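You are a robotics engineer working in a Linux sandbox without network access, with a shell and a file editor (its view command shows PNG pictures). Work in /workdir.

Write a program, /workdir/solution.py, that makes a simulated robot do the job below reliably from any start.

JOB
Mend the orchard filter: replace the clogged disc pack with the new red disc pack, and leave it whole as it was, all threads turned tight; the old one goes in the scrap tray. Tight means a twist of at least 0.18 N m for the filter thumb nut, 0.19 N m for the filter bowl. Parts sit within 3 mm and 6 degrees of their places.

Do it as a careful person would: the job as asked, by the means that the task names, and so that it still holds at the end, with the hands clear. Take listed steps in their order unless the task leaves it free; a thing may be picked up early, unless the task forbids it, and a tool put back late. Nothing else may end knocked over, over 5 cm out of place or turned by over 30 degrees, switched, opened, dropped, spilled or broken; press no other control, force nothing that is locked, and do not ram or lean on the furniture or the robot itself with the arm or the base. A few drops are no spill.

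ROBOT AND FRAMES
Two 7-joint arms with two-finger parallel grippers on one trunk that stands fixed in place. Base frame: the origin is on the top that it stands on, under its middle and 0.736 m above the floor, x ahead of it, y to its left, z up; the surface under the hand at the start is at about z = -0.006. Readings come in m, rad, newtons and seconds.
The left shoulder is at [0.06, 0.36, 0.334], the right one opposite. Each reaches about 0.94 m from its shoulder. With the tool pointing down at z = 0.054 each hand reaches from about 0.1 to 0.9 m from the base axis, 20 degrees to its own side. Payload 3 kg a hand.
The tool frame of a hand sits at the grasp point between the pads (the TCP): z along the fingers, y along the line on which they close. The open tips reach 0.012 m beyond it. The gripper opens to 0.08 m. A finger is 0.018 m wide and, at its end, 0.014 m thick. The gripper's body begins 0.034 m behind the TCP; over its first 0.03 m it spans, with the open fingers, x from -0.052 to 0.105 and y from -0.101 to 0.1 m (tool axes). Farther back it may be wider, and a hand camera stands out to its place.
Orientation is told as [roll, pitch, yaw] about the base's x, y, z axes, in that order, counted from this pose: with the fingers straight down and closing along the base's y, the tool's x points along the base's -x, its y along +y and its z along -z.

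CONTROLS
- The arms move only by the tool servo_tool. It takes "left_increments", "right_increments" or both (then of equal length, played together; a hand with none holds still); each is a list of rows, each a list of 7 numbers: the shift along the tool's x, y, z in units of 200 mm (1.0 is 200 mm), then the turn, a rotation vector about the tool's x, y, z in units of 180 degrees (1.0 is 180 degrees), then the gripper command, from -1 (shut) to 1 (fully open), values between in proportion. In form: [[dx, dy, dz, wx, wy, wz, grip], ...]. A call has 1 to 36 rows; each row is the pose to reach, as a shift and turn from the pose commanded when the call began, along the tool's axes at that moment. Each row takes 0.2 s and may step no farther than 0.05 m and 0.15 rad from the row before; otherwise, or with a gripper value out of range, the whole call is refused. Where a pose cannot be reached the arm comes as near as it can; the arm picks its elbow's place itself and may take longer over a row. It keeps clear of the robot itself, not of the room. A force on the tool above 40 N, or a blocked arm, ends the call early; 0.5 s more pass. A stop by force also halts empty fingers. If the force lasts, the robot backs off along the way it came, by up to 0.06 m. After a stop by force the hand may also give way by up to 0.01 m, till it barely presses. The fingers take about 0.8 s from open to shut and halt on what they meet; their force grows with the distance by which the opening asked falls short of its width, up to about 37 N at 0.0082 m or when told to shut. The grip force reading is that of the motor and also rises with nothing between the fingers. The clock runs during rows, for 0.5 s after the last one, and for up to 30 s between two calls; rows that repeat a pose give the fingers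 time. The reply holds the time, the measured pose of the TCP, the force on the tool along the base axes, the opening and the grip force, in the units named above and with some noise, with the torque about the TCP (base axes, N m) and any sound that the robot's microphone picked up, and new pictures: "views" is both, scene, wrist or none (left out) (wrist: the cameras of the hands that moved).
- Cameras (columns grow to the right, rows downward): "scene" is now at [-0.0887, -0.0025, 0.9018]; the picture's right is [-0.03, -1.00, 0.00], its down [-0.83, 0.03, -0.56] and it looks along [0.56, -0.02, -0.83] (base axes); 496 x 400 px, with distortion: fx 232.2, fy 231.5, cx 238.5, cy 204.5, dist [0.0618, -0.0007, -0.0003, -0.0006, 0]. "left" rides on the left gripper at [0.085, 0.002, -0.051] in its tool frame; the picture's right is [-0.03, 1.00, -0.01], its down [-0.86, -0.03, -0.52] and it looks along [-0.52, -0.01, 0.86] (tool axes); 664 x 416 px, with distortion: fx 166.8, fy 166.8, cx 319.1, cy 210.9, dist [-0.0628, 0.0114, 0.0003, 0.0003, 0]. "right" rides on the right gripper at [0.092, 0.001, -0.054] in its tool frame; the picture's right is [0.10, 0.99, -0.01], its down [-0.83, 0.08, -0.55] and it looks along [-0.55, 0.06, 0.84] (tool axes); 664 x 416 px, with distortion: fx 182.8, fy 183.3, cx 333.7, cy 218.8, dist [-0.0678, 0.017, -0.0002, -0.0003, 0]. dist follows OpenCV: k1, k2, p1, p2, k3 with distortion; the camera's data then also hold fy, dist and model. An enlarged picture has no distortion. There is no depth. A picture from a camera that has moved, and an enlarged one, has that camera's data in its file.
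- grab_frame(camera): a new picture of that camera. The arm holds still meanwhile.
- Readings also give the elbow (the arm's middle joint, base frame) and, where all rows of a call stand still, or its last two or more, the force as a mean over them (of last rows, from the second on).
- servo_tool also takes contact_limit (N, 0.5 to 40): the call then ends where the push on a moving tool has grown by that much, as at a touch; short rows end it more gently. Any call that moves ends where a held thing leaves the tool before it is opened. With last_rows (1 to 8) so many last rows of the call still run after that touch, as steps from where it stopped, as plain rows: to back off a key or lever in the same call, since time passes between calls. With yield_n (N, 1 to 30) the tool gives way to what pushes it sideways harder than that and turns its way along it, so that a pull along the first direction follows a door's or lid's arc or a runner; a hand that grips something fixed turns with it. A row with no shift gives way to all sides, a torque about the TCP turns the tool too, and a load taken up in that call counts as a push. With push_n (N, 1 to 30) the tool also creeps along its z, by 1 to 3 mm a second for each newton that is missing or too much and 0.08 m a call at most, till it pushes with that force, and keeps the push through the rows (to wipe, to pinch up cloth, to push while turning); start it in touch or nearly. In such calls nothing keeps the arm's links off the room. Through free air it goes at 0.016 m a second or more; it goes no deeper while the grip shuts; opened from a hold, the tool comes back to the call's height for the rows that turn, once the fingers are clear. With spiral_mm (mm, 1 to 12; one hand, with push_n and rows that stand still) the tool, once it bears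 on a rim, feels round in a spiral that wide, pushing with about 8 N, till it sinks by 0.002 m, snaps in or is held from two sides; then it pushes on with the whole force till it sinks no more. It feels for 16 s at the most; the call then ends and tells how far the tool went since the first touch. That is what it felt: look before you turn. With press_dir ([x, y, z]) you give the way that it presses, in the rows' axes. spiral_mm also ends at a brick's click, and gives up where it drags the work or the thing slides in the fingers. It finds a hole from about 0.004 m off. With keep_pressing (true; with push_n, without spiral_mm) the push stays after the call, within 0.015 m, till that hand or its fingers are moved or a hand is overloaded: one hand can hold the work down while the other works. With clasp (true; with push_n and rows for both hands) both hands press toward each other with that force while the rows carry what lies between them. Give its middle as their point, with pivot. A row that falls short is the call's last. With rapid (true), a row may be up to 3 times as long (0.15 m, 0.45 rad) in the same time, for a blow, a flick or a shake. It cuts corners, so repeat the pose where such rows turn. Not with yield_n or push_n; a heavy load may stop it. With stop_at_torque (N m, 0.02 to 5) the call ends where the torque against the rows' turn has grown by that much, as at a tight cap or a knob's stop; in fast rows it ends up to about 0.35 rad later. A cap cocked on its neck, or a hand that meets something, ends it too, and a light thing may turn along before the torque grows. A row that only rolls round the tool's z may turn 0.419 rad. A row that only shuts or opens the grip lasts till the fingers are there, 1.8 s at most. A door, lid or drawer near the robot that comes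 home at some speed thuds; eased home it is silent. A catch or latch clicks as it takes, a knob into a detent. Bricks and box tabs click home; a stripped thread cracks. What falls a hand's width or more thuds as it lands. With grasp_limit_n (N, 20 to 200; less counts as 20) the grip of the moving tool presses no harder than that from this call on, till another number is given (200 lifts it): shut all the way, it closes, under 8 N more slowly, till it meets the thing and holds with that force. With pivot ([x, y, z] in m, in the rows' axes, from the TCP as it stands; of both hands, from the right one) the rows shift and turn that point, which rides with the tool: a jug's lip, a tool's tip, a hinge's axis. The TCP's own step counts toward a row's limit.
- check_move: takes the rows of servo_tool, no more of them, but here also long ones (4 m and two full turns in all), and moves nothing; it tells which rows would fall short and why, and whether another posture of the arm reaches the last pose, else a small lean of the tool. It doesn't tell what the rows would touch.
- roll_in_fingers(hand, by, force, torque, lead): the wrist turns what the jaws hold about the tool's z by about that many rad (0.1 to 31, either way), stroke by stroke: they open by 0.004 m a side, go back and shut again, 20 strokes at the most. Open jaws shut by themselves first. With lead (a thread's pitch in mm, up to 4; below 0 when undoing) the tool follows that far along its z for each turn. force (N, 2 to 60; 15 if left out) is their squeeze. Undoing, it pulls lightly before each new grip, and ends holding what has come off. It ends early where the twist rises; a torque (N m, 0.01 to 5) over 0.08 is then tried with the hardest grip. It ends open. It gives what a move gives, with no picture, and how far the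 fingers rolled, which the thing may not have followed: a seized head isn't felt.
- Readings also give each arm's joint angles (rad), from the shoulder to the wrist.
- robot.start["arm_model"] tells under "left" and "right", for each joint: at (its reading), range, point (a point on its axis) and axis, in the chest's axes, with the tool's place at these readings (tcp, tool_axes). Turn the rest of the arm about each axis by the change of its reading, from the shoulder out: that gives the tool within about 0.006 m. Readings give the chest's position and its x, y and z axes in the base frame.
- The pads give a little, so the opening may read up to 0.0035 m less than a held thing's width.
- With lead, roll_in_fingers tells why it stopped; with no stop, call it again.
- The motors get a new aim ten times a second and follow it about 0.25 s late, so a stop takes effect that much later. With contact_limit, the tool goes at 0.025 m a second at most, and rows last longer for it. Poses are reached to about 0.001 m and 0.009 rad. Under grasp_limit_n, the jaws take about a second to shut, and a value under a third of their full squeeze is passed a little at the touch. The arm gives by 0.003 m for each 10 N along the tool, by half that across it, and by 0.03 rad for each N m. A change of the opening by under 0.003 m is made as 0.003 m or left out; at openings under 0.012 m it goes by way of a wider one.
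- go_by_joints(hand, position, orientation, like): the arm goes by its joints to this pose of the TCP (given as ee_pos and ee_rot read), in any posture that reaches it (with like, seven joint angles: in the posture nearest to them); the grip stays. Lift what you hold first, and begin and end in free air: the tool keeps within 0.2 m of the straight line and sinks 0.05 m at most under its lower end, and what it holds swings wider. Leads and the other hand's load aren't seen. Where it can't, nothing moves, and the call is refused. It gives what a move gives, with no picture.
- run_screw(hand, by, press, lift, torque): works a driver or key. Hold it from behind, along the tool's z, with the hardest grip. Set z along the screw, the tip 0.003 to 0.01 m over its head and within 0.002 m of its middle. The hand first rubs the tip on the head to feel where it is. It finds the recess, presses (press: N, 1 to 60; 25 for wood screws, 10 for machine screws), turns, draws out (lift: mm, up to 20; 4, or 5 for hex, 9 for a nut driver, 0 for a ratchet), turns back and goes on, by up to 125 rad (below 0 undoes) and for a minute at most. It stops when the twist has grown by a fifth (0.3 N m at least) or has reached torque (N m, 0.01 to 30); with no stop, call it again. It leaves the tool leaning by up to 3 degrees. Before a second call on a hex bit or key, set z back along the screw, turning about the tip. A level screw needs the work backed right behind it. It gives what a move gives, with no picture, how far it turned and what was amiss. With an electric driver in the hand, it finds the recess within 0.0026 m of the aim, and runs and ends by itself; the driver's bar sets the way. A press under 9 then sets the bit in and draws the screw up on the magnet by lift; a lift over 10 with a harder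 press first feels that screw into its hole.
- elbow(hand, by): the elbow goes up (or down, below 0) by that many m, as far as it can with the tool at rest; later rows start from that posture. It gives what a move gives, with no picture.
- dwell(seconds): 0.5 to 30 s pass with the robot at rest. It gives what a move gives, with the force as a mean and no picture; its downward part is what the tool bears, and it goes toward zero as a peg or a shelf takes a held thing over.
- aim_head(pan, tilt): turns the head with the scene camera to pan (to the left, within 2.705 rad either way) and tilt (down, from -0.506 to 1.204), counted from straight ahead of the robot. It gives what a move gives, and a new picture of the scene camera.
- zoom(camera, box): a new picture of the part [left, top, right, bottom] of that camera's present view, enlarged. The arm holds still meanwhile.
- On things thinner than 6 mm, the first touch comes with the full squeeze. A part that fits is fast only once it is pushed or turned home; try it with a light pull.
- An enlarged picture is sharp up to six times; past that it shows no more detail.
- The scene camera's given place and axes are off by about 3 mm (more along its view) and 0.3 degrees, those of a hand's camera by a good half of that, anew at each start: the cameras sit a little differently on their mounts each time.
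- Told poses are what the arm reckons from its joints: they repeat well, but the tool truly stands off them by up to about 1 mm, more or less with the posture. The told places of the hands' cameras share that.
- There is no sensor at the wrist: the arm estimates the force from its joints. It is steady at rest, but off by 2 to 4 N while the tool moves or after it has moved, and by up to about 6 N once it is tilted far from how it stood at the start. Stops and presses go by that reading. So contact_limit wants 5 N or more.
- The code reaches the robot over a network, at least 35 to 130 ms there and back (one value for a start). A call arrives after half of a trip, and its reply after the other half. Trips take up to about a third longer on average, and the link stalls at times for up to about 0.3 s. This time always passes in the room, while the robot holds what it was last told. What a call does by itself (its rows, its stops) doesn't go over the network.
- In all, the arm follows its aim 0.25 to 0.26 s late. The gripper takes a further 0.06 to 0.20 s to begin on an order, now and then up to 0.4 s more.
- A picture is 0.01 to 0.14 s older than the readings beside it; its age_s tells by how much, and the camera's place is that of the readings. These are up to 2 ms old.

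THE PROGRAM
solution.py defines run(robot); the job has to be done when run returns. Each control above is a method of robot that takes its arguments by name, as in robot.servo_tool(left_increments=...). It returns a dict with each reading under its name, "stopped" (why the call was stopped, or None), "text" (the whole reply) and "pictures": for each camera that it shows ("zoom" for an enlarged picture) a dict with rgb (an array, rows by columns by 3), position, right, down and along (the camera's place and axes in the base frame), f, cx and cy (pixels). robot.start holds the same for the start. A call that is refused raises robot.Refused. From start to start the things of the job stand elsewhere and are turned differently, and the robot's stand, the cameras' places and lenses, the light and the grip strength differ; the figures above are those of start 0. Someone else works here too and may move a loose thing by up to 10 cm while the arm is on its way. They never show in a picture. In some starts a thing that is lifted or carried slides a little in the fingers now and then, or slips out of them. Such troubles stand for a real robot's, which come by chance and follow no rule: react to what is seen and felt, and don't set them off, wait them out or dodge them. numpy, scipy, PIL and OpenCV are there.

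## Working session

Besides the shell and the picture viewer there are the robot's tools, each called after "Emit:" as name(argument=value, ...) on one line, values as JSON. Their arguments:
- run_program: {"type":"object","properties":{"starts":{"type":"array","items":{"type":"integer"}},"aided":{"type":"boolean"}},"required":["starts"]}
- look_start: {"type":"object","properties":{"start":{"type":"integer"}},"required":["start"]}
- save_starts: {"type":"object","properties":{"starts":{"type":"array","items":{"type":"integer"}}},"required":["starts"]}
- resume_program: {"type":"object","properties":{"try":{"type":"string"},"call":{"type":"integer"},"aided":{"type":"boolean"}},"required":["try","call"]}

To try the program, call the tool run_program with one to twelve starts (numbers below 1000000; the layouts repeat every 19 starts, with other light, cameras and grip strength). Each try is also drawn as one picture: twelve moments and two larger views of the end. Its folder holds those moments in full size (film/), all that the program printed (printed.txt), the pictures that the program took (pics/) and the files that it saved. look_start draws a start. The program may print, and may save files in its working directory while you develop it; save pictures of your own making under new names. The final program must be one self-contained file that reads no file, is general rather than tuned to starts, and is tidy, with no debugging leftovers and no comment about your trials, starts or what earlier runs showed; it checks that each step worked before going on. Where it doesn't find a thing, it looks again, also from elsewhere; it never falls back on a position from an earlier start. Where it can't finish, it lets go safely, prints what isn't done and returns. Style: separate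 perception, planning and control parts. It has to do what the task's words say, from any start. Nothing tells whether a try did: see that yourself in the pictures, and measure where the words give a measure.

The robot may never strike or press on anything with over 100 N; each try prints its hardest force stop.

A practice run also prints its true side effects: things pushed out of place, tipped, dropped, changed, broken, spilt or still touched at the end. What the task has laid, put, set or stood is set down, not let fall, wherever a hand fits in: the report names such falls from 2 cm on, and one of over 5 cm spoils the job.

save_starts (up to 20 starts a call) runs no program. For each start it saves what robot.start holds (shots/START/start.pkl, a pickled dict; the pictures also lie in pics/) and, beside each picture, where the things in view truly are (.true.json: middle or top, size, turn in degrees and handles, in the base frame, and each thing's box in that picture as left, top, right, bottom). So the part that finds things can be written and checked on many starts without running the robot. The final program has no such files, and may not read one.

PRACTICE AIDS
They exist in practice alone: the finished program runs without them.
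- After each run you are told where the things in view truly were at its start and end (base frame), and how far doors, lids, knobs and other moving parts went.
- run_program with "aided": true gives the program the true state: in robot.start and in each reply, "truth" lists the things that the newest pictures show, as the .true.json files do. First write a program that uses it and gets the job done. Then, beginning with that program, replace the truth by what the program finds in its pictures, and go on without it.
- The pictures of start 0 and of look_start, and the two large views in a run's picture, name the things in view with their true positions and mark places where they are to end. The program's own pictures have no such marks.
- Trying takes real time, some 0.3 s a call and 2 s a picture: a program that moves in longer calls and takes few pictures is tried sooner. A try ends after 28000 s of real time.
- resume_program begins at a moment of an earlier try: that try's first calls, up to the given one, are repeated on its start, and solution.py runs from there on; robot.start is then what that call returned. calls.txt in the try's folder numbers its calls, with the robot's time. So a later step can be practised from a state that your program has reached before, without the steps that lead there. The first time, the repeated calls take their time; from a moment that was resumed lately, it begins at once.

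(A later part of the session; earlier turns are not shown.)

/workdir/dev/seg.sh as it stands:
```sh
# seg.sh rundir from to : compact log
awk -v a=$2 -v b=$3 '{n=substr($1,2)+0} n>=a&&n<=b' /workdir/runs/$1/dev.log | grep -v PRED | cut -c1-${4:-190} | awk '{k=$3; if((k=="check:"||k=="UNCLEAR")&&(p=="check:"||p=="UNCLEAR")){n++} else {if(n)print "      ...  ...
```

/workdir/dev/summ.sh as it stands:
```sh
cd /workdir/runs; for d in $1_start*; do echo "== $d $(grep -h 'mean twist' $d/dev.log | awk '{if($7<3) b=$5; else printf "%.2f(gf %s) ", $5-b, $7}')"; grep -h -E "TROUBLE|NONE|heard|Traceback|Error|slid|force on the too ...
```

Emit:
run_program(starts=[209,210,211,212,213,214,215,216,217,218], aided=true)

```text
start 209: the program ran to its end; ended at 799 s after 545 calls; force stops 0; side effects: none; picture: runs/043_start209/film.png
truly, at the start (base frame, m): filter head middle [0.483, -0.098, 0.073], turned 63.0 degrees; red disc pack middle [0.483, -0.333, 0.013], turned 76.0 degrees; yellow disc pack middle [0.483, -0.098, 0.095], turned 63.0 degrees; blue disc pack middle [0.483, -0.098, 0.117], turned 63.0 degrees; filter collar middle [0.483, -0.098, 0.133], turned 63.0 degrees; filter thumb nut middle [0.483, -0.098, 0.149], turned 52.0 degrees; filter bowl middle [0.483, -0.098, 0.12], turned 63.0 degrees; clogged disc pack middle [0.483, -0.098, 0.073], turned 63.0 degrees; filter scrap top [0.532, 0.11, -0.002], turned 92.0 degrees; filter spares board middle [0.538, -0.293, 0.003], turned 39.0 degrees; scrap tray middle [0.532, 0.11, 0.009], turned 92.0 degrees
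truly, at the end (base frame, m): filter head middle [0.483, -0.098, 0.073], turned 63.0 degrees; red disc pack middle [0.483, -0.097, 0.073], turned 121.0 degrees; yellow disc pack middle [0.483, -0.097, 0.095], turned 18.0 degrees; blue disc pack middle [0.483, -0.097, 0.117], turned -27.0 degrees; filter collar middle [0.483, -0.097, 0.133], turned 77.0 degrees; filter thumb nut middle [0.483, -0.098, 0.146], turned 44.0 degrees; filter bowl middle [0.483, -0.098, 0.12], turned 171.0 degrees; clogged disc pack middle [0.525, 0.11, 0.009], turned 137.0 degrees; filter scrap top [0.532, 0.11, -0.002], turned 92.0 degrees; orange t-shirt middle [0.201, -0.621, 0.03], its own corners (two of the hem, then the upper outer ends) [[0.271, -0.623, 0.002], [0.213, -0.623, 0.002], [0.174, -0.524, 0.001], [0.254, -0.712, 0.001]], the middle of its top edge [0.097, -0.603, 0.002], 22% lying open
The filter is mended, and the clogged pack is in the tray.

start 210: the program ran to its end; ended at 799 s after 554 calls; force stops 0; side effects: none; picture: runs/043_start210/film.png
truly, at the start (base frame, m): filter head middle [0.49, -0.037, 0.078], turned 129.0 degrees; red disc pack middle [0.525, -0.292, 0.018], turned 100.0 degrees; yellow disc pack middle [0.49, -0.037, 0.1], turned 129.0 degrees; blue disc pack middle [0.49, -0.037, 0.122], turned 129.0 degrees; filter collar middle [0.49, -0.037, 0.138], turned 129.0 degrees; filter thumb nut middle [0.49, -0.037, 0.153], turned -101.0 degrees; filter bowl middle [0.49, -0.037, 0.127], turned -21.0 degrees; clogged disc pack middle [0.49, -0.037, 0.078], turned 129.0 degrees; filter scrap top [0.405, 0.178, 0.003], turned 92.0 degrees; scrap tray middle [0.405, 0.178, 0.014], turned 92.0 degrees; filter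 spares board middle [0.536, -0.327, 0.008], turned 107.0 degrees
truly, at the end (base frame, m): filter head middle [0.49, -0.037, 0.078], turned 129.0 degrees; red disc pack middle [0.49, -0.037, 0.078], turned 126.0 degrees; yellow disc pack middle [0.491, -0.037, 0.1], turned 112.0 degrees; blue disc pack middle [0.49, -0.037, 0.122], turned 39.0 degrees; filter collar middle [0.49, -0.037, 0.138], turned -122.0 degrees; filter thumb nut middle [0.49, -0.037, 0.151], turned -124.0 degrees; filter bowl middle [0.49, -0.037, 0.125], turned 155.0 degrees; clogged disc pack middle [0.419, 0.177, 0.014], turned 9.0 degrees; filter scrap top [0.405, 0.178, 0.003], turned 92.0 degrees; orange t-shirt middle [0.308, -0.594, 0.037], its own corners (two of the hem, then the upper outer ends) [[0.373, -0.578, 0.007], [0.319, -0.594, 0.007], [0.255, -0.509, 0.006], [0.378, -0.657, 0.006]], the middle of its top edge [0.205, -0.606, 0.007], 21% lying open; small wash basket middle [0.302, -0.586, 0.032], turned 103.0 degrees
The filter is mended, and the clogged pack is in the tray.

start 211: the program ran to its end; ended at 832 s after 574 calls; force stops 0; side effects: none; picture: runs/043_start211/film.png
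truly, at the start (base frame, m): filter head middle [0.519, -0.046, 0.077], turned 117.0 degrees; red disc pack middle [0.526, -0.272, 0.016], turned 106.0 degrees; yellow disc pack middle [0.519, -0.046, 0.1], turned 117.0 degrees; blue disc pack middle [0.519, -0.046, 0.122], turned 117.0 degrees; filter collar middle [0.519, -0.046, 0.138], turned 117.0 degrees; filter thumb nut middle [0.519, -0.046, 0.15], turned 117.0 degrees; filter bowl middle [0.519, -0.046, 0.125], turned -150.0 degrees; clogged disc pack middle [0.519, -0.046, 0.078], turned 117.0 degrees; filter scrap top [0.485, 0.227, 0.003], turned 108.0 degrees; scrap tray middle [0.485, 0.227, 0.014], turned 108.0 degrees
truly, at the end (base frame, m): filter head middle [0.519, -0.046, 0.077], turned 117.0 degrees; red disc pack middle [0.518, -0.046, 0.078], turned 90.0 degrees; yellow disc pack middle [0.519, -0.045, 0.1], turned 117.0 degrees; blue disc pack middle [0.519, -0.046, 0.122], turned 127.0 degrees; filter collar middle [0.519, -0.047, 0.137], turned -101.0 degrees; filter thumb nut middle [0.519, -0.046, 0.15], turned 151.0 degrees; filter bowl middle [0.519, -0.046, 0.124], turned 86.0 degrees; clogged disc pack middle [0.475, 0.224, 0.014], turned 178.0 degrees; filter scrap top [0.485, 0.227, 0.003], turned 108.0 degrees; orange t-shirt middle [0.275, -0.551, 0.035], its own corners (two of the hem, then the upper outer ends) [[0.344, -0.541, 0.006], [0.287, -0.551, 0.006], [0.231, -0.46, 0.006], [0.342, -0.626, 0.006]], the middle of its top edge [0.17, -0.551, 0.006], 22% lying open; small wash basket middle [0.277, -0.546, 0.032], turned 97.0 degrees
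The filter is mended, and the clogged pack is in the tray.

start 212: the program ran to its end; ended at 843 s after 590 calls; force stops 0; side effects: none; picture: runs/043_start212/film.png
truly, at the start (base frame, m): filter head middle [0.317, -0.025, 0.07], turned 134.0 degrees; red disc pack middle [0.471, -0.183, 0.003], turned 134.0 degrees; blue disc pack middle [0.317, -0.025, 0.115], turned 134.0 degrees; filter collar middle [0.317, -0.025, 0.131], turned 134.0 degrees; filter thumb nut middle [0.317, -0.025, 0.145], turned -74.0 degrees; filter bowl middle [0.317, -0.025, 0.117], turned 134.0 degrees; clogged disc pack middle [0.317, -0.025, 0.071], turned 134.0 degrees; filter scrap top [0.177, 0.25, -0.004], turned 125.0 degrees; filter spares board middle [0.556, -0.139, 0.001], turned 148.0 degrees; orange t-shirt middle [0.522, -0.522, 0.029], its own corners (two of the hem, then the upper outer ends) [[0.567, -0.472, -0.001], [0.531, -0.516, -0.001], [0.43, -0.481, -0.001], [0.616, -0.535, -0.001]], the middle of its top edge [0.443, -0.59, 0.0], 21% lying open; small wash basket middle [0.512, -0.518, 0.025], turned 137.0 degrees
truly, at the end (base frame, m): filter head middle [0.317, -0.025, 0.07], turned 134.0 degrees; red disc pack middle [0.317, -0.025, 0.071], turned -166.0 degrees; yellow disc pack middle [0.317, -0.025, 0.093], turned 125.0 degrees; blue disc pack middle [0.317, -0.025, 0.115], turned 70.0 degrees; filter collar middle [0.317, -0.026, 0.131], turned 119.0 degrees; filter thumb nut middle [0.317, -0.025, 0.144], turned 122.0 degrees; filter bowl middle [0.317, -0.025, 0.117], turned 156.0 degrees; clogged disc pack middle [0.194, 0.224, 0.007], turned 3.0 degrees; filter scrap top [0.177, 0.25, -0.004],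 turned 125.0 degrees; orange t-shirt middle [0.522, -0.522, 0.029], its own corners (two of the hem, then the upper outer ends) [[0.567, -0.472, -0.001], [0.531, -0.516, -0.001], [0.43, -0.481, -0.001], [0.616, -0.535, -0.001]], the middle of its top edge [0.443, -0.59, 0.0], 21% lying open; small wash basket middle [0.512, -0.518, 0.025], turned 137.0 degrees
The filter is mended, and the clogged pack is in the tray.

start 213: the program ran to its end; ended at 922 s after 610 calls; force stops 0; side effects: none; picture: runs/043_start213/film.png
truly, at the start (base frame, m): filter head middle [0.592, -0.045, 0.071], turned 101.0 degrees; red disc pack middle [0.506, -0.27, 0.01], turned 92.0 degrees; yellow disc pack middle [0.592, -0.045, 0.094], turned 101.0 degrees; blue disc pack middle [0.592, -0.045, 0.116], turned 101.0 degrees; filter collar middle [0.592, -0.045, 0.132], turned 101.0 degrees; filter thumb nut middle [0.592, -0.045, 0.146], turned -54.0 degrees; filter bowl middle [0.592, -0.045, 0.119], turned 101.0 degrees; clogged disc pack middle [0.592, -0.045, 0.072], turned 101.0 degrees; filter scrap top [0.461, 0.184, -0.003], turned 111.0 degrees; scrap tray middle [0.461, 0.184, 0.008], turned 111.0 degrees; filter spares board middle [0.587, -0.242, 0.002], turned 144.0 degrees
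truly, at the end (base frame, m): filter head middle [0.592, -0.045, 0.071], turned 101.0 degrees; red disc pack middle [0.592, -0.045, 0.072], turned 173.0 degrees; yellow disc pack middle [0.592, -0.045, 0.094], turned 68.0 degrees; blue disc pack middle [0.592, -0.045, 0.116], turned 70.0 degrees; filter collar middle [0.593, -0.046, 0.132], turned -119.0 degrees; filter thumb nut middle [0.592, -0.045, 0.145], turned -177.0 degrees; filter bowl middle [0.592, -0.045, 0.119], turned -138.0 degrees; clogged disc pack middle [0.458, 0.181, 0.008], turned -29.0 degrees; filter scrap top [0.461, 0.184, -0.003], turned 111.0 degrees; orange t-shirt middle [0.299, -0.586, 0.031], its own corners (two of the hem, then the upper outer ends) [[0.365, -0.571, 0.001], [0.311, -0.586, 0.001], [0.247, -0.5, 0.0], [0.369, -0.65, 0.0]], the middle of its top edge [0.196, -0.597, 0.001], 21% lying open; small wash basket middle [0.294, -0.577, 0.026], turned 102.0 degrees
The filter is mended, and the clogged pack is in the tray.

start 214: the program ran to its end; ended at 808 s after 552 calls; force stops 0; side effects: none; picture: runs/043_start214/film.png
truly, at the start (base frame, m): filter head middle [0.564, -0.106, 0.076], turned 100.0 degrees; red disc pack middle [0.602, -0.323, 0.017], turned 100.0 degrees; yellow disc pack middle [0.564, -0.106, 0.099], turned 100.0 degrees; blue disc pack middle [0.564, -0.106, 0.121], turned 100.0 degrees; filter collar middle [0.564, -0.106, 0.137], turned 100.0 degrees; filter thumb nut middle [0.564, -0.106, 0.152], turned -41.0 degrees; filter bowl middle [0.564, -0.106, 0.126], turned 84.0 degrees; clogged disc pack middle [0.564, -0.106, 0.077], turned 100.0 degrees; filter scrap top [0.489, 0.185, 0.002], turned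 99.0 degrees; filter spares board middle [0.58, -0.386, 0.007], turned 72.0 degrees
truly, at the end (base frame, m): filter head middle [0.564, -0.106, 0.076], turned 100.0 degrees; red disc pack middle [0.565, -0.106, 0.077], turned 130.0 degrees; yellow disc pack middle [0.565, -0.106, 0.099], turned 90.0 degrees; blue disc pack middle [0.564, -0.106, 0.121], turned 120.0 degrees; filter collar middle [0.564, -0.107, 0.137], turned -170.0 degrees; filter thumb nut middle [0.564, -0.106, 0.15], turned 16.0 degrees; filter bowl middle [0.564, -0.106, 0.123], turned 74.0 degrees; clogged disc pack middle [0.492, 0.185, 0.013], turned 165.0 degrees; filter scrap top [0.489, 0.185, 0.002], turned 99.0 degrees; orange t-shirt middle [0.306, -0.606, 0.035], its own corners (two of the hem, then the upper outer ends) [[0.372, -0.593, 0.005], [0.318, -0.606, 0.005], [0.257, -0.518, 0.005], [0.373, -0.672, 0.005]], the middle of its top edge [0.203, -0.613, 0.006], 21% lying open; small wash basket middle [0.301, -0.597, 0.031], turned 100.0 degrees
Trying again, since the arm was held up.
The filter is mended, and the clogged pack is in the tray.

start 215: the program ran to its end; ended at 805 s after 530 calls; force stops 0; side effects: none; picture: runs/043_start215/film.png
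truly, at the start (base frame, m): filter head middle [0.401, -0.093, 0.071], turned 106.0 degrees; red disc pack middle [0.557, -0.252, 0.004], turned 118.0 degrees; yellow disc pack middle [0.401, -0.093, 0.094], turned 106.0 degrees; blue disc pack middle [0.401, -0.093, 0.116], turned 106.0 degrees; filter collar middle [0.401, -0.093, 0.132], turned 106.0 degrees; filter thumb nut middle [0.401, -0.093, 0.146], turned 104.0 degrees; filter bowl middle [0.401, -0.093, 0.119], turned 106.0 degrees; clogged disc pack middle [0.401, -0.093, 0.072], turned 106.0 degrees; filter scrap top [0.395, 0.149, -0.003], turned 103.0 degrees; scrap tray middle [0.395, 0.149, 0.008], turned 103.0 degrees; filter spares board middle [0.508, -0.336, 0.002], turned 122.0 degrees; orchard filter leaflet middle [0.202, -0.079, 0.126], turned 103.0 degrees
truly, at the end (base frame, m): filter head middle [0.401, -0.093, 0.071], turned 106.0 degrees; red disc pack middle [0.402, -0.094, 0.072], turned 148.0 degrees; yellow disc pack middle [0.402, -0.093, 0.094], turned 101.0 degrees; blue disc pack middle [0.402, -0.093, 0.116], turned 91.0 degrees; filter collar middle [0.401, -0.094, 0.132], turned -121.0 degrees; filter thumb nut middle [0.401, -0.093, 0.145], turned 33.0 degrees; filter bowl middle [0.401, -0.093, 0.119], turned 37.0 degrees; clogged disc pack middle [0.408, 0.15, 0.008], turned 31.0 degrees; filter scrap top [0.395, 0.149, -0.003], turned 103.0 degrees; orange t-shirt middle [0.286, -0.603, 0.031], its own corners (two of the hem, then the upper outer ends) [[0.351, -0.588, 0.001], [0.297, -0.603, 0.001], [0.234, -0.517, 0.0], [0.355, -0.667, 0.0]], the middle of its top edge [0.182, -0.613, 0.001], 21% lying open; small wash basket middle [0.28, -0.594, 0.026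], turned 102.0 degrees
The filter is mended, and the clogged pack is in the tray.

start 216: the program ran to its end; ended at 811 s after 561 calls; force stops 0; side effects: none; picture: runs/043_start216/film.png
truly, at the start (base frame, m): filter head middle [0.501, -0.052, 0.07], turned 102.0 degrees; red disc pack middle [0.545, -0.268, 0.01], turned 102.0 degrees; yellow disc pack middle [0.501, -0.052, 0.092], turned 102.0 degrees; blue disc pack middle [0.501, -0.052, 0.114], turned 102.0 degrees; filter collar middle [0.501, -0.052, 0.13], turned 102.0 degrees; filter thumb nut middle [0.501, -0.052, 0.143], turned 102.0 degrees; filter bowl middle [0.501, -0.052, 0.117], turned 102.0 degrees; clogged disc pack middle [0.501, -0.052, 0.07], turned 102.0 degrees; filter scrap top [0.499, 0.159, -0.005], turned 89.0 degrees; filter spares board middle [0.493, -0.28, 0.0], turned 108.0 degrees; orchard filter leaflet middle [0.246, -0.138, 0.124], turned 110.0 degrees; scrap tray middle [0.499, 0.159, 0.006], turned 89.0 degrees
truly, at the end (base frame, m): filter head middle [0.5, -0.052, 0.07], turned 102.0 degrees; red disc pack middle [0.5, -0.052, 0.07], turned -124.0 degrees; yellow disc pack middle [0.5, -0.052, 0.092], turned 100.0 degrees; blue disc pack middle [0.5, -0.052, 0.114], turned 7.0 degrees; filter collar middle [0.5, -0.052, 0.13], turned 16.0 degrees; filter thumb nut middle [0.5, -0.052, 0.143], turned -83.0 degrees; filter bowl middle [0.5, -0.052, 0.117], turned 155.0 degrees; clogged disc pack middle [0.502, 0.158, 0.006], turned 166.0 degrees; filter scrap top [0.499, 0.159, -0.005], turned 89.0 degrees; orange t-shirt middle [0.277, -0.586, 0.029], its own corners (two of the hem, then the upper outer ends) [[0.343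, -0.577, -0.001], [0.288, -0.587, -0.001], [0.232, -0.496, -0.002], [0.34, -0.656, -0.002]], the middle of its top edge [0.173, -0.588, -0.001], 21% lying open; small wash basket middle [0.272, -0.577, 0.024], turned 97.0 degrees
Trying again, since a part slipped out of the fingers.
The filter is mended, and the clogged pack is in the tray.

start 217: the program ran to its end; ended at 798 s after 546 calls; force stops 0; side effects: none; picture: runs/043_start217/film.png
truly, at the start (base frame, m): filter head middle [0.477, -0.162, 0.069], turned 67.0 degrees; red disc pack middle [0.5, -0.391, 0.007], turned 79.0 degrees; yellow disc pack middle [0.477, -0.162, 0.092], turned 67.0 degrees; blue disc pack middle [0.477, -0.162, 0.114], turned 67.0 degrees; filter collar middle [0.477, -0.162, 0.13], turned 67.0 degrees; filter thumb nut middle [0.477, -0.162, 0.142], turned 67.0 degrees; filter bowl middle [0.477, -0.162, 0.119], turned -12.0 degrees; clogged disc pack middle [0.477, -0.162, 0.07], turned 67.0 degrees; filter scrap top [0.507, 0.128, -0.005], turned 90.0 degrees; scrap tray middle [0.507, 0.128, 0.006], turned 90.0 degrees; orchard filter leaflet middle [0.239, -0.078, 0.123], turned 93.0 degrees; filter spares board middle [0.578, -0.371, 0.0], turned 131.0 degrees
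truly, at the end (base frame, m): filter head middle [0.477, -0.162, 0.069], turned 67.0 degrees; red disc pack middle [0.477, -0.161, 0.07], turned 128.0 degrees; yellow disc pack middle [0.476, -0.161, 0.092], turned 67.0 degrees; blue disc pack middle [0.477, -0.161, 0.114], turned -158.0 degrees; filter collar middle [0.477, -0.162, 0.129], turned -163.0 degrees; filter thumb nut middle [0.477, -0.162, 0.142], turned 152.0 degrees; filter bowl middle [0.477, -0.162, 0.116], turned -15.0 degrees; clogged disc pack middle [0.498, 0.128, 0.006], turned 159.0 degrees; filter scrap top [0.507, 0.128, -0.005], turned 90.0 degrees; orange t-shirt middle [0.229, -0.593, 0.028], its own corners (two of the hem, then the upper outer ends) [[0.296, -0.59, -0.002], [0.24, -0.595, -0.002], [0.194, -0.498, -0.002], [0.285, -0.669, -0.002]], the middle of its top edge [0.126, -0.584, -0.002], 21% lying open; small wash basket middle [0.225, -0.583, 0.024], turned 91.0 degrees
The filter is mended, and the clogged pack is in the tray.

start 218: the program ran to its end; ended at 806 s after 572 calls; force stops 0; side effects: none; picture: runs/043_start218/film.png
truly, at the start (base frame, m): filter head middle [0.472, 0.09, 0.078], turned 157.0 degrees; red disc pack middle [0.607, -0.072, 0.019], turned 152.0 degrees; yellow disc pack middle [0.472, 0.09, 0.101], turned 157.0 degrees; blue disc pack middle [0.472, 0.09, 0.123], turned 157.0 degrees; filter collar middle [0.472, 0.09, 0.139], turned 157.0 degrees; filter thumb nut middle [0.472, 0.09, 0.152], turned -74.0 degrees; filter bowl middle [0.472, 0.09, 0.127], turned -43.0 degrees; clogged disc pack middle [0.472, 0.09, 0.079], turned 157.0 degrees; filter scrap top [0.193, 0.159, 0.004], turned 131.0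 degrees; filter spares board middle [0.645, -0.102, 0.009], turned 170.0 degrees
truly, at the end (base frame, m): filter head middle [0.472, 0.09, 0.078], turned 157.0 degrees; red disc pack middle [0.472, 0.089, 0.079], turned 151.0 degrees; yellow disc pack middle [0.472, 0.09, 0.101], turned 136.0 degrees; blue disc pack middle [0.471, 0.09, 0.123], turned 166.0 degrees; filter collar middle [0.472, 0.089, 0.139], turned 71.0 degrees; filter thumb nut middle [0.472, 0.09, 0.152], turned 15.0 degrees; filter bowl middle [0.472, 0.09, 0.125], turned 93.0 degrees; clogged disc pack middle [0.199, 0.166, 0.015], turned 46.0 degrees; filter scrap top [0.193, 0.159, 0.004], turned 131.0 degrees; orange t-shirt middle [0.602, -0.49, 0.037], its own corners (two of the hem, then the upper outer ends) [[0.64, -0.434, 0.007], [0.611, -0.482, 0.007], [0.506, -0.461, 0.007], [0.697, -0.49, 0.007]], the middle of its top edge [0.533, -0.567, 0.008], 21% lying open
The filter is mended, and the clogged pack is in the tray.
```

```bash
cd /workdir && sh dev/summ.sh 043 6; grep -c -E "UNCLEAR" runs/043_start*/dev.log | paste -sd' '; grep -h -E "NEAR|UNCLEAR.*gap 0.0[01]" runs/043_start*/dev.log | head -20
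```

```text
== 043_start209 0.28(gf 33) 0.46(gf 33) 
== 043_start210 0.27(gf 32) 0.49(gf 33) 
[242 384]    find_loose yellow disc pack [0.07, 0.28] NONE 1.3s
== 043_start211 0.37(gf 39) 0.50(gf 38) 
[335 499]    find_loose collar [0.04, 0.21] NONE 1.1s
== 043_start212 0.35(gf 34) 0.44(gf 34) 
[313 468]    find_loose collar [0.03, 0.05] NONE 1.1s
== 043_start213 0.02(gf 43) 0.44(gf 44) 0.52(gf 44) 
[297 479]    find_loose blue disc pack [0.15, 0.2] NONE 1.3s
== 043_start214 0.00(gf 38) 0.43(gf 37) 0.64(gf 38) 
[547 799] TROUBLE the arm was held up
== 043_start215 0.33(gf 30) 0.42(gf 29) 
== 043_start216 0.31(gf 31) 0.42(gf 31) 
[171 283] TROUBLE a part slipped out of the fingers
== 043_start217 0.54(gf 40) 0.52(gf 39) 
== 043_start218 0.02(gf 33) 0.32(gf 33) 0.54(gf 33) 
runs/043_start209/dev.log:0 runs/043_start210/dev.log:0 runs/043_start211/dev.log:0 runs/043_start212/dev.log:0 runs/043_start213/dev.log:3 runs/043_start214/dev.log:0 runs/043_start215/dev.log:0 runs/043_start216/dev.log:0 runs/043_start217/dev.log:0 runs/043_start218/dev.log:2
[100 184]    NEAR gap 0.029
[342 508]    NEAR gap 0.028
[99 180]    NEAR gap 0.029
[358 522]    NEAR gap 0.028
[348 512]    NEAR gap 0.027
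[156 256]    NEAR gap 0.024
[297 448]    NEAR gap 0.023
[302 462]    NEAR gap 0.028
[49 94]    UNCLEAR yaw 0 tilt -0 gap 0.012 at 41/42 bend 0.48
[49 94]    UNCLEAR yaw 0 tilt -0 gap 0.012 at 41/42 bend 0.48
```

```bash
cd /workdir && sh dev/seg.sh 043_start214 540 552 | cut -c1-190; grep -h -B1 "held up" runs/03[3-9]_start*/dev.log runs/04*_start*/dev.log | grep -v -E "^--|TROUBLE" | cut -c1-190
```

```text
[541 791]    at [ 564. -107.  190.] yaw 30 tilt 0 gaps [159. 159. 159. 159.] q [ 0.2  0.1  0.3  2.  -0.   1.  -0. ]
[543 792]    find_upright bowl [0.99] off [ 0.2  0.  -4.7] lean 0.0 ERR [ 0.6 -0.7  0.3] lean 0.0/0 0.1s
[543 792] survey
[545 797]    OFFAIM mm [-15.6   5.5  -0.3] mrad [ 2.  3. 31.] F [ 0.  -0.8  0.3] q [-0.2 -0.5 -0.3  2.3 -0.2  1.3 -0.4]
[546 798]    OFFAIM mm [-15.4   5.8  -0.2] mrad [ 2.  3. 31.] F [ 0.  -0.8  0.3] q [-0.2 -0.5 -0.3  2.3 -0.2  1.3 -0.4]
[547 799] TROUBLE the arm was held up
[547 799] survey
[549 801]    at [ 400. -600.  420.] yaw 0 tilt 0 gaps [170. 170. 170. 170.] q [-0.2 -0.5 -0.3  2.3 -0.1  1.3 -0.5]
[550 801] finish
[552 808]    at [ 400. -600.  420.] yaw 0 tilt 0 gaps [170. 170. 170. 170.] q [-0.2 -0.5 -0.3  2.3 -0.1  1.3 -0.5]
[563 787] survey
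[246 386]     servo_tool right hand out of reach, approached as far as the arm can: row 1 (row 1: the arm would meet the other arm; short by 0.016 m and 0.0 rad) z 222.6 F [-2.3 -1.8 -2.4] T
[378 574]    OFFAIM mm [3.3 0.3 1. ] mrad [-16.3  -1.4  43.8] F [ 2.4 -1.7 -0.2] q [ 1.1  0.3  0.3  1.8 -0.7  1.  -1.3]
[546 798]    OFFAIM mm [-15.4   5.8  -0.2] mrad [ 2.  3. 31.] F [ 0.  -0.8  0.3] q [-0.2 -0.5 -0.3  2.3 -0.2  1.3 -0.4]
```

Emit:
run_program(starts=[219,220,221,222,223,224,225,226,227], aided=true)

```text
start 219: the program ran to its end; ended at 802 s after 532 calls; force stops 0; side effects: none; picture: runs/044_start219/film.png
truly, at the start (base frame, m): filter head middle [0.455, -0.114, 0.074], turned 75.0 degrees; red disc pack middle [0.505, -0.363, 0.015], turned 86.0 degrees; yellow disc pack middle [0.455, -0.114, 0.097], turned 75.0 degrees; blue disc pack middle [0.455, -0.114, 0.119], turned 75.0 degrees; filter collar middle [0.455, -0.114, 0.135], turned 75.0 degrees; filter thumb nut middle [0.455, -0.114, 0.148], turned 75.0 degrees; filter bowl middle [0.455, -0.114, 0.123], turned -119.0 degrees; clogged disc pack middle [0.455, -0.114, 0.075], turned 75.0 degrees; filter scrap top [0.492, 0.155, 0.0], turned 91.0 degrees; scrap tray middle [0.492, 0.155, 0.011], turned 91.0 degrees; filter spares board middle [0.486, -0.302, 0.005], turned 88.0 degrees
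truly, at the end (base frame, m): filter head middle [0.455, -0.114, 0.074], turned 75.0 degrees; red disc pack middle [0.455, -0.113, 0.075], turned 97.0 degrees; yellow disc pack middle [0.455, -0.113, 0.097], turned 71.0 degrees; blue disc pack middle [0.456, -0.114, 0.119], turned 110.0 degrees; filter collar middle [0.455, -0.113, 0.135], turned 110.0 degrees; filter thumb nut middle [0.455, -0.114, 0.148], turned 73.0 degrees; filter bowl middle [0.455, -0.114, 0.122], turned -94.0 degrees; clogged disc pack middle [0.48, 0.154, 0.011], turned 161.0 degrees; filter scrap top [0.492, 0.155, 0.0], turned 91.0 degrees; orange t-shirt middle [0.176, -0.629, 0.032], its own corners (two of the hem, then the upper outer ends) [[0.245, -0.635, 0.004], [0.187, -0.631, 0.004], [0.155, -0.531, 0.003], [0.223, -0.723, 0.003]], the middle of its top edge [0.073, -0.606, 0.004], 22% lying open
The filter is mended, and the clogged pack is in the tray.

start 220: the program ran to its end; ended at 818 s after 558 calls; force stops 0; side effects: none; picture: runs/044_start220/film.png
truly, at the start (base frame, m): filter head middle [0.556, 0.053, 0.069], turned 126.0 degrees; red disc pack middle [0.601, -0.172, 0.007], turned 118.0 degrees; yellow disc pack middle [0.556, 0.053, 0.092], turned 126.0 degrees; blue disc pack middle [0.556, 0.053, 0.114], turned 126.0 degrees; filter collar middle [0.556, 0.053, 0.13], turned 126.0 degrees; filter thumb nut middle [0.556, 0.053, 0.143], turned 126.0 degrees; filter bowl middle [0.556, 0.053, 0.117], turned -115.0 degrees; clogged disc pack middle [0.556, 0.053, 0.07], turned 126.0 degrees; filter scrap top [0.423, 0.282, -0.005], turned 106.0 degrees; scrap tray middle [0.423, 0.282, 0.006], turned 106.0 degrees;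 filter spares board middle [0.531, -0.224, 0.0], turned 89.0 degrees
truly, at the end (base frame, m): filter head middle [0.556, 0.053, 0.069], turned 126.0 degrees; red disc pack middle [0.556, 0.054, 0.07], turned -94.0 degrees; yellow disc pack middle [0.556, 0.054, 0.092], turned 123.0 degrees; blue disc pack middle [0.557, 0.054, 0.114], turned -143.0 degrees; filter collar middle [0.557, 0.054, 0.13], turned -144.0 degrees; filter thumb nut middle [0.556, 0.053, 0.143], turned 41.0 degrees; filter bowl middle [0.556, 0.053, 0.116], turned 145.0 degrees; clogged disc pack middle [0.416, 0.278, 0.006], turned 163.0 degrees; filter scrap top [0.423, 0.282, -0.005], turned 106.0 degrees; orange t-shirt middle [0.307, -0.521, 0.028], its own corners (two of the hem, then the upper outer ends) [[0.372, -0.503, -0.002], [0.319, -0.52, -0.002], [0.252, -0.437, -0.002], [0.38, -0.582, -0.002]], the middle of its top edge [0.205, -0.536, -0.001], 21% lying open; small wash basket middle [0.302, -0.512, 0.024], turned 105.0 degrees
The filter is mended, and the clogged pack is in the tray.

start 221: the program ran to its end; ended at 501 s after 305 calls; force stops 0; side effects: none; picture: runs/044_start221/film.png
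truly, at the start (base frame, m): filter head middle [0.328, -0.057, 0.076], turned 131.0 degrees; red disc pack middle [0.542, -0.136, 0.017], turned 141.0 degrees; yellow disc pack middle [0.328, -0.057, 0.099], turned 131.0 degrees; blue disc pack middle [0.328, -0.057, 0.121], turned 131.0 degrees; filter collar middle [0.328, -0.057, 0.137], turned 131.0 degrees; filter thumb nut middle [0.328, -0.057, 0.151], turned -79.0 degrees; filter bowl middle [0.328, -0.057, 0.126], turned 57.0 degrees; clogged disc pack middle [0.328, -0.057, 0.077], turned 131.0 degrees; filter scrap top [0.194, 0.13, 0.002], turned 152.0 degrees; orange t-shirt middle [0.558, -0.506, 0.036], its own corners (two of the hem, then the upper outer ends) [[0.598, -0.452, 0.006], [0.566, -0.499, 0.006], [0.462, -0.473, 0.005], [0.652, -0.51, 0.005]], the middle of its top edge [0.485, -0.58, 0.006], 21% lying open; small wash basket middle [0.548, -0.503, 0.031], turned 142.0 degrees; filter spares board middle [0.56, -0.077, 0.007], turned 180.0 degrees
truly, at the end (base frame, m): filter head middle [0.328, -0.057, 0.076], turned 131.0 degrees; red disc pack middle [0.328, -0.057, 0.077], turned 157.0 degrees; yellow disc pack middle [0.328, -0.057, 0.099], turned 132.0 degrees; blue disc pack middle [0.261, 0.24, 0.009], turned 45.0 degrees; filter collar middle [0.56, 0.04, 0.003], turned 21.0 degrees; filter thumb nut middle [0.7, -0.14, 0.006], turned 75.0 degrees; filter bowl middle [0.419, 0.14, 0.068], turned 105.0 degrees; clogged disc pack middle [0.191, 0.128, 0.013], turned 101.0 degrees; filter scrap top [0.194, 0.13, 0.002], turned 152.0 degrees; orange t-shirt middle [0.558, -0.506, 0.036], its own corners (two of the hem, then the upper outer ends) [[0.598, -0.452, 0.006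], [0.566, -0.499, 0.006], [0.462, -0.473, 0.005], [0.652, -0.51, 0.005]], the middle of its top edge [0.485, -0.58, 0.006], 21% lying open; small wash basket middle [0.548, -0.503, 0.031], turned 142.0 degrees
Trying again, since the arm has no room to get there.
Trying again, since the arm has no room to get there.
Trying again, since the arm has no room to get there.
Trying again, since the arm has no room to get there.
Trying again, since the arm has no room to get there.
Could not fit the blue disc pack, since the arm has no room to get there.
Not done: the blue disc pack is not on the filter.
Not done: the collar is not on the filter.
Not done: the thumb nut is not on the filter.
Not done: the bowl is not on the filter.

start 222: the program ran to its end; ended at 884 s after 615 calls; force stops 0; side effects: none; picture: runs/044_start222/film.png
truly, at the start (base frame, m): filter head middle [0.411, -0.013, 0.076], turned 150.0 degrees; red disc pack middle [0.517, -0.211, 0.017], turned 134.0 degrees; yellow disc pack middle [0.411, -0.013, 0.099], turned 150.0 degrees; blue disc pack middle [0.411, -0.013, 0.121], turned 150.0 degrees; filter collar middle [0.411, -0.013, 0.137], turned 150.0 degrees; filter thumb nut middle [0.411, -0.013, 0.151], turned -159.0 degrees; filter bowl middle [0.411, -0.013, 0.125], turned 38.0 degrees; clogged disc pack middle [0.411, -0.013, 0.077], turned 150.0 degrees; filter scrap top [0.292, 0.162, 0.002], turned 125.0 degrees; filter spares board middle [0.567, -0.225, 0.007], turned 171.0 degrees
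truly, at the end (base frame, m): filter head middle [0.411, -0.013, 0.076], turned 150.0 degrees; red disc pack middle [0.411, -0.013, 0.077], turned -109.0 degrees; yellow disc pack middle [0.411, -0.013, 0.099], turned 155.0 degrees; blue disc pack middle [0.411, -0.013, 0.121], turned 65.0 degrees; filter collar middle [0.411, -0.013, 0.136], turned 62.0 degrees; filter thumb nut middle [0.411, -0.013, 0.149], turned 143.0 degrees; filter bowl middle [0.411, -0.013, 0.123], turned -46.0 degrees; clogged disc pack middle [0.303, 0.17, 0.013], turned 70.0 degrees; filter scrap top [0.292, 0.162, 0.002], turned 125.0 degrees; orange t-shirt middle [0.528, -0.577, 0.035], its own corners (two of the hem, then the upper outer ends) [[0.576, -0.53, 0.005], [0.538, -0.571, 0.005], [0.439, -0.53, 0.005], [0.621, -0.596, 0.005]], the middle of its top edge [0.446, -0.64, 0.005], 21% lying open; small wash basket middle [0.519, -0.572, 0.031], turned 133.0 degrees
Trying again, since a part slipped out of the fingers.
The filter is mended, and the clogged pack is in the tray.

start 223: the program ran to its end; ended at 836 s after 572 calls; force stops 0; side effects: none; picture: runs/044_start223/film.png
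truly, at the start (base frame, m): filter head middle [0.476, -0.082, 0.074], turned 119.0 degrees; red disc pack middle [0.581, -0.275, 0.015], turned 119.0 degrees; yellow disc pack middle [0.476, -0.082, 0.097], turned 119.0 degrees; blue disc pack middle [0.476, -0.082, 0.119], turned 119.0 degrees; filter collar middle [0.476, -0.082, 0.135], turned 119.0 degrees; filter thumb nut middle [0.476, -0.082, 0.148], turned 119.0 degrees; filter bowl middle [0.476, -0.082, 0.124], turned 105.0 degrees; clogged disc pack middle [0.476, -0.082, 0.075], turned 119.0 degrees; filter scrap top [0.421, 0.192, 0.0], turned 113.0 degrees; filter spares board middle [0.54, -0.29, 0.005], turned 138.0 degrees
truly, at the end (base frame, m): filter head middle [0.476, -0.082, 0.074], turned 119.0 degrees; red disc pack middle [0.475, -0.082, 0.075], turned -131.0 degrees; yellow disc pack middle [0.475, -0.082, 0.097], turned 109.0 degrees; blue disc pack middle [0.476, -0.082, 0.119], turned 39.0 degrees; filter collar middle [0.475, -0.083, 0.135], turned 124.0 degrees; filter thumb nut middle [0.476, -0.082, 0.148], turned 132.0 degrees; filter bowl middle [0.476, -0.082, 0.122], turned -65.0 degrees; clogged disc pack middle [0.417, 0.193, 0.011], turned 14.0 degrees; filter scrap top [0.421, 0.192, 0.0], turned 113.0 degrees; orange t-shirt middle [0.335, -0.586, 0.033], its own corners (two of the hem, then the upper outer ends) [[0.4, -0.568, 0.004], [0.347, -0.585, 0.003], [0.28, -0.502, 0.003], [0.407, -0.647, 0.003]], the middle of its top edge [0.233, -0.6, 0.004], 21% lying open; small wash basket middle [0.329, -0.577, 0.029], turned 104.0 degrees
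Trying again, since a part slipped out of the fingers.
Trying again, since a part slipped out of the fingers.
The filter is mended, and the clogged pack is in the tray.

start 224: the program ran to its end; ended at 846 s after 554 calls; force stops 0; side effects: none; picture: runs/044_start224/film.png
truly, at the start (base frame, m): filter head middle [0.406, 0.083, 0.075], turned 162.0 degrees; red disc pack middle [0.534, -0.085, 0.015], turned 133.0 degrees; yellow disc pack middle [0.406, 0.083, 0.097], turned 162.0 degrees; blue disc pack middle [0.406, 0.083, 0.119], turned 162.0 degrees; filter collar middle [0.406, 0.083, 0.135], turned 162.0 degrees; filter thumb nut middle [0.406, 0.083, 0.15], turned 82.0 degrees; filter bowl middle [0.406, 0.083, 0.122], turned 162.0 degrees; clogged disc pack middle [0.406, 0.083, 0.075], turned 162.0 degrees; filter scrap top [0.149, 0.143, 0.0], turned 128.0 degrees; filter spares board middle [0.569, -0.088, 0.005], turned -162.0 degrees; orchard filter leaflet middle [0.26, -0.235, 0.129], turned 133.0 degrees
truly, at the end (base frame, m): filter head middle [0.406, 0.083, 0.075], turned 162.0 degrees; red disc pack middle [0.407, 0.083, 0.075], turned -72.0 degrees; yellow disc pack middle [0.406, 0.083, 0.097], turned 158.0 degrees; blue disc pack middle [0.407, 0.083, 0.119], turned 147.0 degrees; filter collar middle [0.407, 0.083, 0.135], turned -43.0 degrees; filter thumb nut middle [0.406, 0.083, 0.148], turned 96.0 degrees; filter bowl middle [0.406, 0.083, 0.122], turned 42.0 degrees; clogged disc pack middle [0.157, 0.133, 0.011], turned 52.0 degrees; filter scrap top [0.149, 0.143, 0.0], turned 128.0 degrees
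The filter is mended, and the clogged pack is in the tray.

start 225: the program ran to its end; ended at 896 s after 610 calls; force stops 0; side effects: none; picture: runs/044_start225/film.png
truly, at the start (base frame, m): filter head middle [0.415, -0.022, 0.077], turned 124.0 degrees; red disc pack middle [0.614, -0.109, 0.016], turned 155.0 degrees; yellow disc pack middle [0.415, -0.022, 0.099], turned 124.0 degrees; blue disc pack middle [0.415, -0.022, 0.121], turned 124.0 degrees; filter collar middle [0.415, -0.022, 0.137], turned 124.0 degrees; filter thumb nut middle [0.415, -0.022, 0.151], turned -138.0 degrees; filter bowl middle [0.415, -0.022, 0.124], turned 124.0 degrees; clogged disc pack middle [0.415, -0.022, 0.077], turned 124.0 degrees; filter scrap top [0.195, 0.214, 0.002], turned 160.0 degrees; filter spares board middle [0.603, -0.187, 0.007], turned 92.0 degrees; orchard filter leaflet middle [0.239, -0.211, 0.131], turned 139.0 degrees
truly, at the end (base frame, m): filter head middle [0.415, -0.022, 0.077], turned 124.0 degrees; red disc pack middle [0.415, -0.022, 0.077], turned -160.0 degrees; yellow disc pack middle [0.415, -0.022, 0.099], turned 134.0 degrees; blue disc pack middle [0.415, -0.022, 0.121], turned -116.0 degrees; filter collar middle [0.415, -0.022, 0.137], turned -97.0 degrees; filter thumb nut middle [0.415, -0.022, 0.15], turned 110.0 degrees; filter bowl middle [0.415, -0.022, 0.124], turned 153.0 degrees; clogged disc pack middle [0.219, 0.205, 0.013], turned 12.0 degrees; filter scrap top [0.195, 0.214, 0.002], turned 160.0 degrees; orange t-shirt middle [0.555, -0.532, 0.036], its own corners (two of the hem, then the upper outer ends) [[0.599, -0.481, 0.006], [0.564, -0.525, 0.006], [0.462, -0.493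, 0.005], [0.649, -0.543, 0.005]], the middle of its top edge [0.478, -0.602, 0.006], 21% lying open; small wash basket middle [0.545, -0.528, 0.031], turned 138.0 degrees
The filter is mended, and the clogged pack is in the tray.

start 226: the program ran to its end; ended at 854 s after 602 calls; force stops 0; side effects: none; picture: runs/044_start226/film.png
truly, at the start (base frame, m): filter head middle [0.437, -0.033, 0.068], turned 99.0 degrees; red disc pack middle [0.582, -0.209, 0.006], turned 114.0 degrees; yellow disc pack middle [0.437, -0.033, 0.091], turned 99.0 degrees; blue disc pack middle [0.437, -0.033, 0.113], turned 99.0 degrees; filter collar middle [0.437, -0.033, 0.129], turned 99.0 degrees; filter thumb nut middle [0.437, -0.033, 0.142], turned 99.0 degrees; filter bowl middle [0.437, -0.033, 0.116], turned 99.0 degrees; clogged disc pack middle [0.437, -0.033, 0.069], turned 99.0 degrees; filter scrap top [0.427, 0.191, -0.006], turned 117.0 degrees; filter spares board middle [0.507, -0.268, -0.001], turned 92.0 degrees; orchard filter leaflet middle [0.206, -0.053, 0.123], turned 97.0 degrees; scrap tray middle [0.427, 0.191, 0.005], turned 117.0 degrees
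truly, at the end (base frame, m): filter head middle [0.436, -0.033, 0.068], turned 100.0 degrees; red disc pack middle [0.436, -0.033, 0.069], turned -145.0 degrees; yellow disc pack middle [0.436, -0.032, 0.091], turned 95.0 degrees; blue disc pack middle [0.436, -0.033, 0.113], turned 114.0 degrees; filter collar middle [0.435, -0.033, 0.129], turned 125.0 degrees; filter thumb nut middle [0.436, -0.033, 0.142], turned -162.0 degrees; filter bowl middle [0.436, -0.033, 0.116], turned -116.0 degrees; clogged disc pack middle [0.445, 0.178, 0.005], turned 108.0 degrees; filter scrap top [0.429, 0.193, -0.006], turned 117.0 degrees; orange t-shirt middle [0.308, -0.6, 0.028], its own corners (two of the hem, then the upper outer ends) [[0.374, -0.583, -0.002], [0.32, -0.599, -0.002], [0.254, -0.515, -0.003], [0.38, -0.662, -0.003]], the middle of its top edge [0.206, -0.613, -0.002], 21% lying open; small wash basket middle [0.303, -0.591, 0.023], turned 103.0 degrees
The filter is mended, and the clogged pack is in the tray.

start 227: the program ran to its end; ended at 830 s after 565 calls; force stops 0; side effects: none; picture: runs/044_start227/film.png
truly, at the start (base frame, m): filter head middle [0.521, -0.073, 0.075], turned 100.0 degrees; red disc pack middle [0.561, -0.289, 0.015], turned 100.0 degrees; yellow disc pack middle [0.521, -0.073, 0.097], turned 100.0 degrees; blue disc pack middle [0.521, -0.073, 0.119], turned 100.0 degrees; filter collar middle [0.521, -0.073, 0.135], turned 100.0 degrees; filter thumb nut middle [0.521, -0.073, 0.149], turned -132.0 degrees; filter bowl middle [0.521, -0.073, 0.123], turned 170.0 degrees; clogged disc pack middle [0.521, -0.073, 0.075], turned 100.0 degrees; filter scrap top [0.394, 0.211, 0.0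], turned 115.0 degrees; filter spares board middle [0.511, -0.312, 0.005], turned 46.0 degrees; scrap tray middle [0.394, 0.211, 0.011], turned 115.0 degrees
truly, at the end (base frame, m): filter head middle [0.521, -0.073, 0.075], turned 100.0 degrees; red disc pack middle [0.521, -0.073, 0.075], turned -114.0 degrees; yellow disc pack middle [0.522, -0.074, 0.097], turned 110.0 degrees; blue disc pack middle [0.522, -0.073, 0.119], turned 6.0 degrees; filter collar middle [0.521, -0.073, 0.135], turned 91.0 degrees; filter thumb nut middle [0.521, -0.073, 0.148], turned 148.0 degrees; filter bowl middle [0.521, -0.073, 0.122], turned -18.0 degrees; clogged disc pack middle [0.384, 0.207, 0.011], turned -164.0 degrees; filter scrap top [0.394, 0.211, 0.0], turned 115.0 degrees; orange t-shirt middle [0.295, -0.566, 0.034], its own corners (two of the hem, then the upper outer ends) [[0.36, -0.548, 0.004], [0.307, -0.565, 0.004], [0.24, -0.482, 0.003], [0.368, -0.627, 0.003]], the middle of its top edge [0.193, -0.58, 0.004], 21% lying open; small wash basket middle [0.289, -0.557, 0.029], turned 104.0 degrees
The filter is mended, and the clogged pack is in the tray.
```

```bash
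cd /workdir && sh dev/summ.sh 044 6; grep -c -E "UNCLEAR" runs/044_start*/dev.log | paste -sd' '; grep -E "NEAR|UNCLEAR.*gap 0.0[01]" runs/044_start*/dev.log | head -20
```

```text
== 044_start219 0.41(gf 33) 0.41(gf 33) 
== 044_start220 0.27(gf 33) 0.38(gf 33) 
== 044_start221 
[287 471] TROUBLE the arm has no room to get there
[289 473] TROUBLE the arm has no room to get there
[291 476] TROUBLE the arm has no room to get there
[293 478] TROUBLE the arm has no room to get there
[295 481] TROUBLE the arm has no room to get there
[297 483] TROUBLE the arm has no room to get there
== 044_start222 -0.05(gf 36) 0.29(gf 36) -0.05(gf 36) 0.49(gf 37) 
[494 716] TROUBLE a part slipped out of the fingers
== 044_start223 0.30(gf 45) 0.61(gf 44) 
[107 197]     servo_tool heard: thud|stopped in row 15 (right hand): the held thing left the tool; the commanded pose is now the measured one z 192.0 F [-0.7 -0.3  0.3] T
[107 197] TROUBLE a part slipped out of the fingers
[475 695] TROUBLE a part slipped out of the fingers
== 044_start224 0.34(gf 28) 0.53(gf 28) 
== 044_start225 -0.09(gf 35) 0.02(gf 35) 0.22(gf 35) 0.41(gf 35) 
== 044_start226 0.03(gf 32) 0.00(gf 31) 0.35(gf 30) 0.49(gf 30) 
== 044_start227 0.28(gf 31) -0.05(gf 31) 0.44(gf 31) 
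runs/044_start219/dev.log:0 runs/044_start220/dev.log:2 runs/044_start221/dev.log:228 runs/044_start222/dev.log:0 runs/044_start223/dev.log:0 runs/044_start224/dev.log:0 runs/044_start225/dev.log:0 runs/044_start226/dev.log:0 runs/044_start227/dev.log:0
runs/044_start219/dev.log:[121 220]    NEAR gap 0.027
runs/044_start219/dev.log:[256 419]    NEAR gap 0.023
runs/044_start219/dev.log:[292 460]    NEAR gap 0.027
runs/044_start221/dev.log:[131 248]    NEAR gap 0.015
runs/044_start221/dev.log:[287 471]    UNCLEAR yaw 210 tilt 0 gap 0.014 at 24/25 bend 0.43
runs/044_start221/dev.log:[287 471]    UNCLEAR yaw 210 tilt 0 gap 0.014 at 21/22 bend 0.43
runs/044_start221/dev.log:[287 471]    UNCLEAR yaw 195 tilt 0 gap 0.014 at 23/24 bend 0.43
runs/044_start221/dev.log:[287 471]    UNCLEAR yaw 195 tilt 0 gap 0.014 at 19/20 bend 0.43
runs/044_start221/dev.log:[287 471]    UNCLEAR yaw 225 tilt 0 gap 0.014 at 22/23 bend 0.43
runs/044_start221/dev.log:[287 471]    UNCLEAR yaw 225 tilt 0 gap 0.014 at 20/21 bend 0.43
runs/044_start221/dev.log:[287 471]    UNCLEAR yaw 90 tilt 0 gap 0.014 at 17/18 bend 0.43
runs/044_start221/dev.log:[287 471]    UNCLEAR yaw 90 tilt 0 gap 0.014 at 17/18 bend 0.43
runs/044_start221/dev.log:[287 471]    UNCLEAR yaw 105 tilt 0 gap 0.014 at 17/18 bend 0.43
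runs/044_start221/dev.log:[287 471]    UNCLEAR yaw 105 tilt 0 gap 0.014 at 17/18 bend 0.43
runs/044_start221/dev.log:[287 471]    UNCLEAR yaw 120 tilt 0 gap 0.014 at 17/18 bend 0.43
runs/044_start221/dev.log:[287 471]    UNCLEAR yaw 120 tilt 0 gap 0.014 at 17/18 bend 0.43
runs/044_start221/dev.log:[287 471]    UNCLEAR yaw 135 tilt 0 gap 0.014 at 17/18 bend 0.43
runs/044_start221/dev.log:[287 471]    UNCLEAR yaw 135 tilt 0 gap 0.014 at 17/18 bend 0.43
runs/044_start221/dev.log:[287 471]    UNCLEAR yaw 150 tilt 0 gap 0.014 at 21/22 bend 0.43
runs/044_start221/dev.log:[287 471]    UNCLEAR yaw 150 tilt 0 gap 0.014 at 17/18 bend 0.43
```

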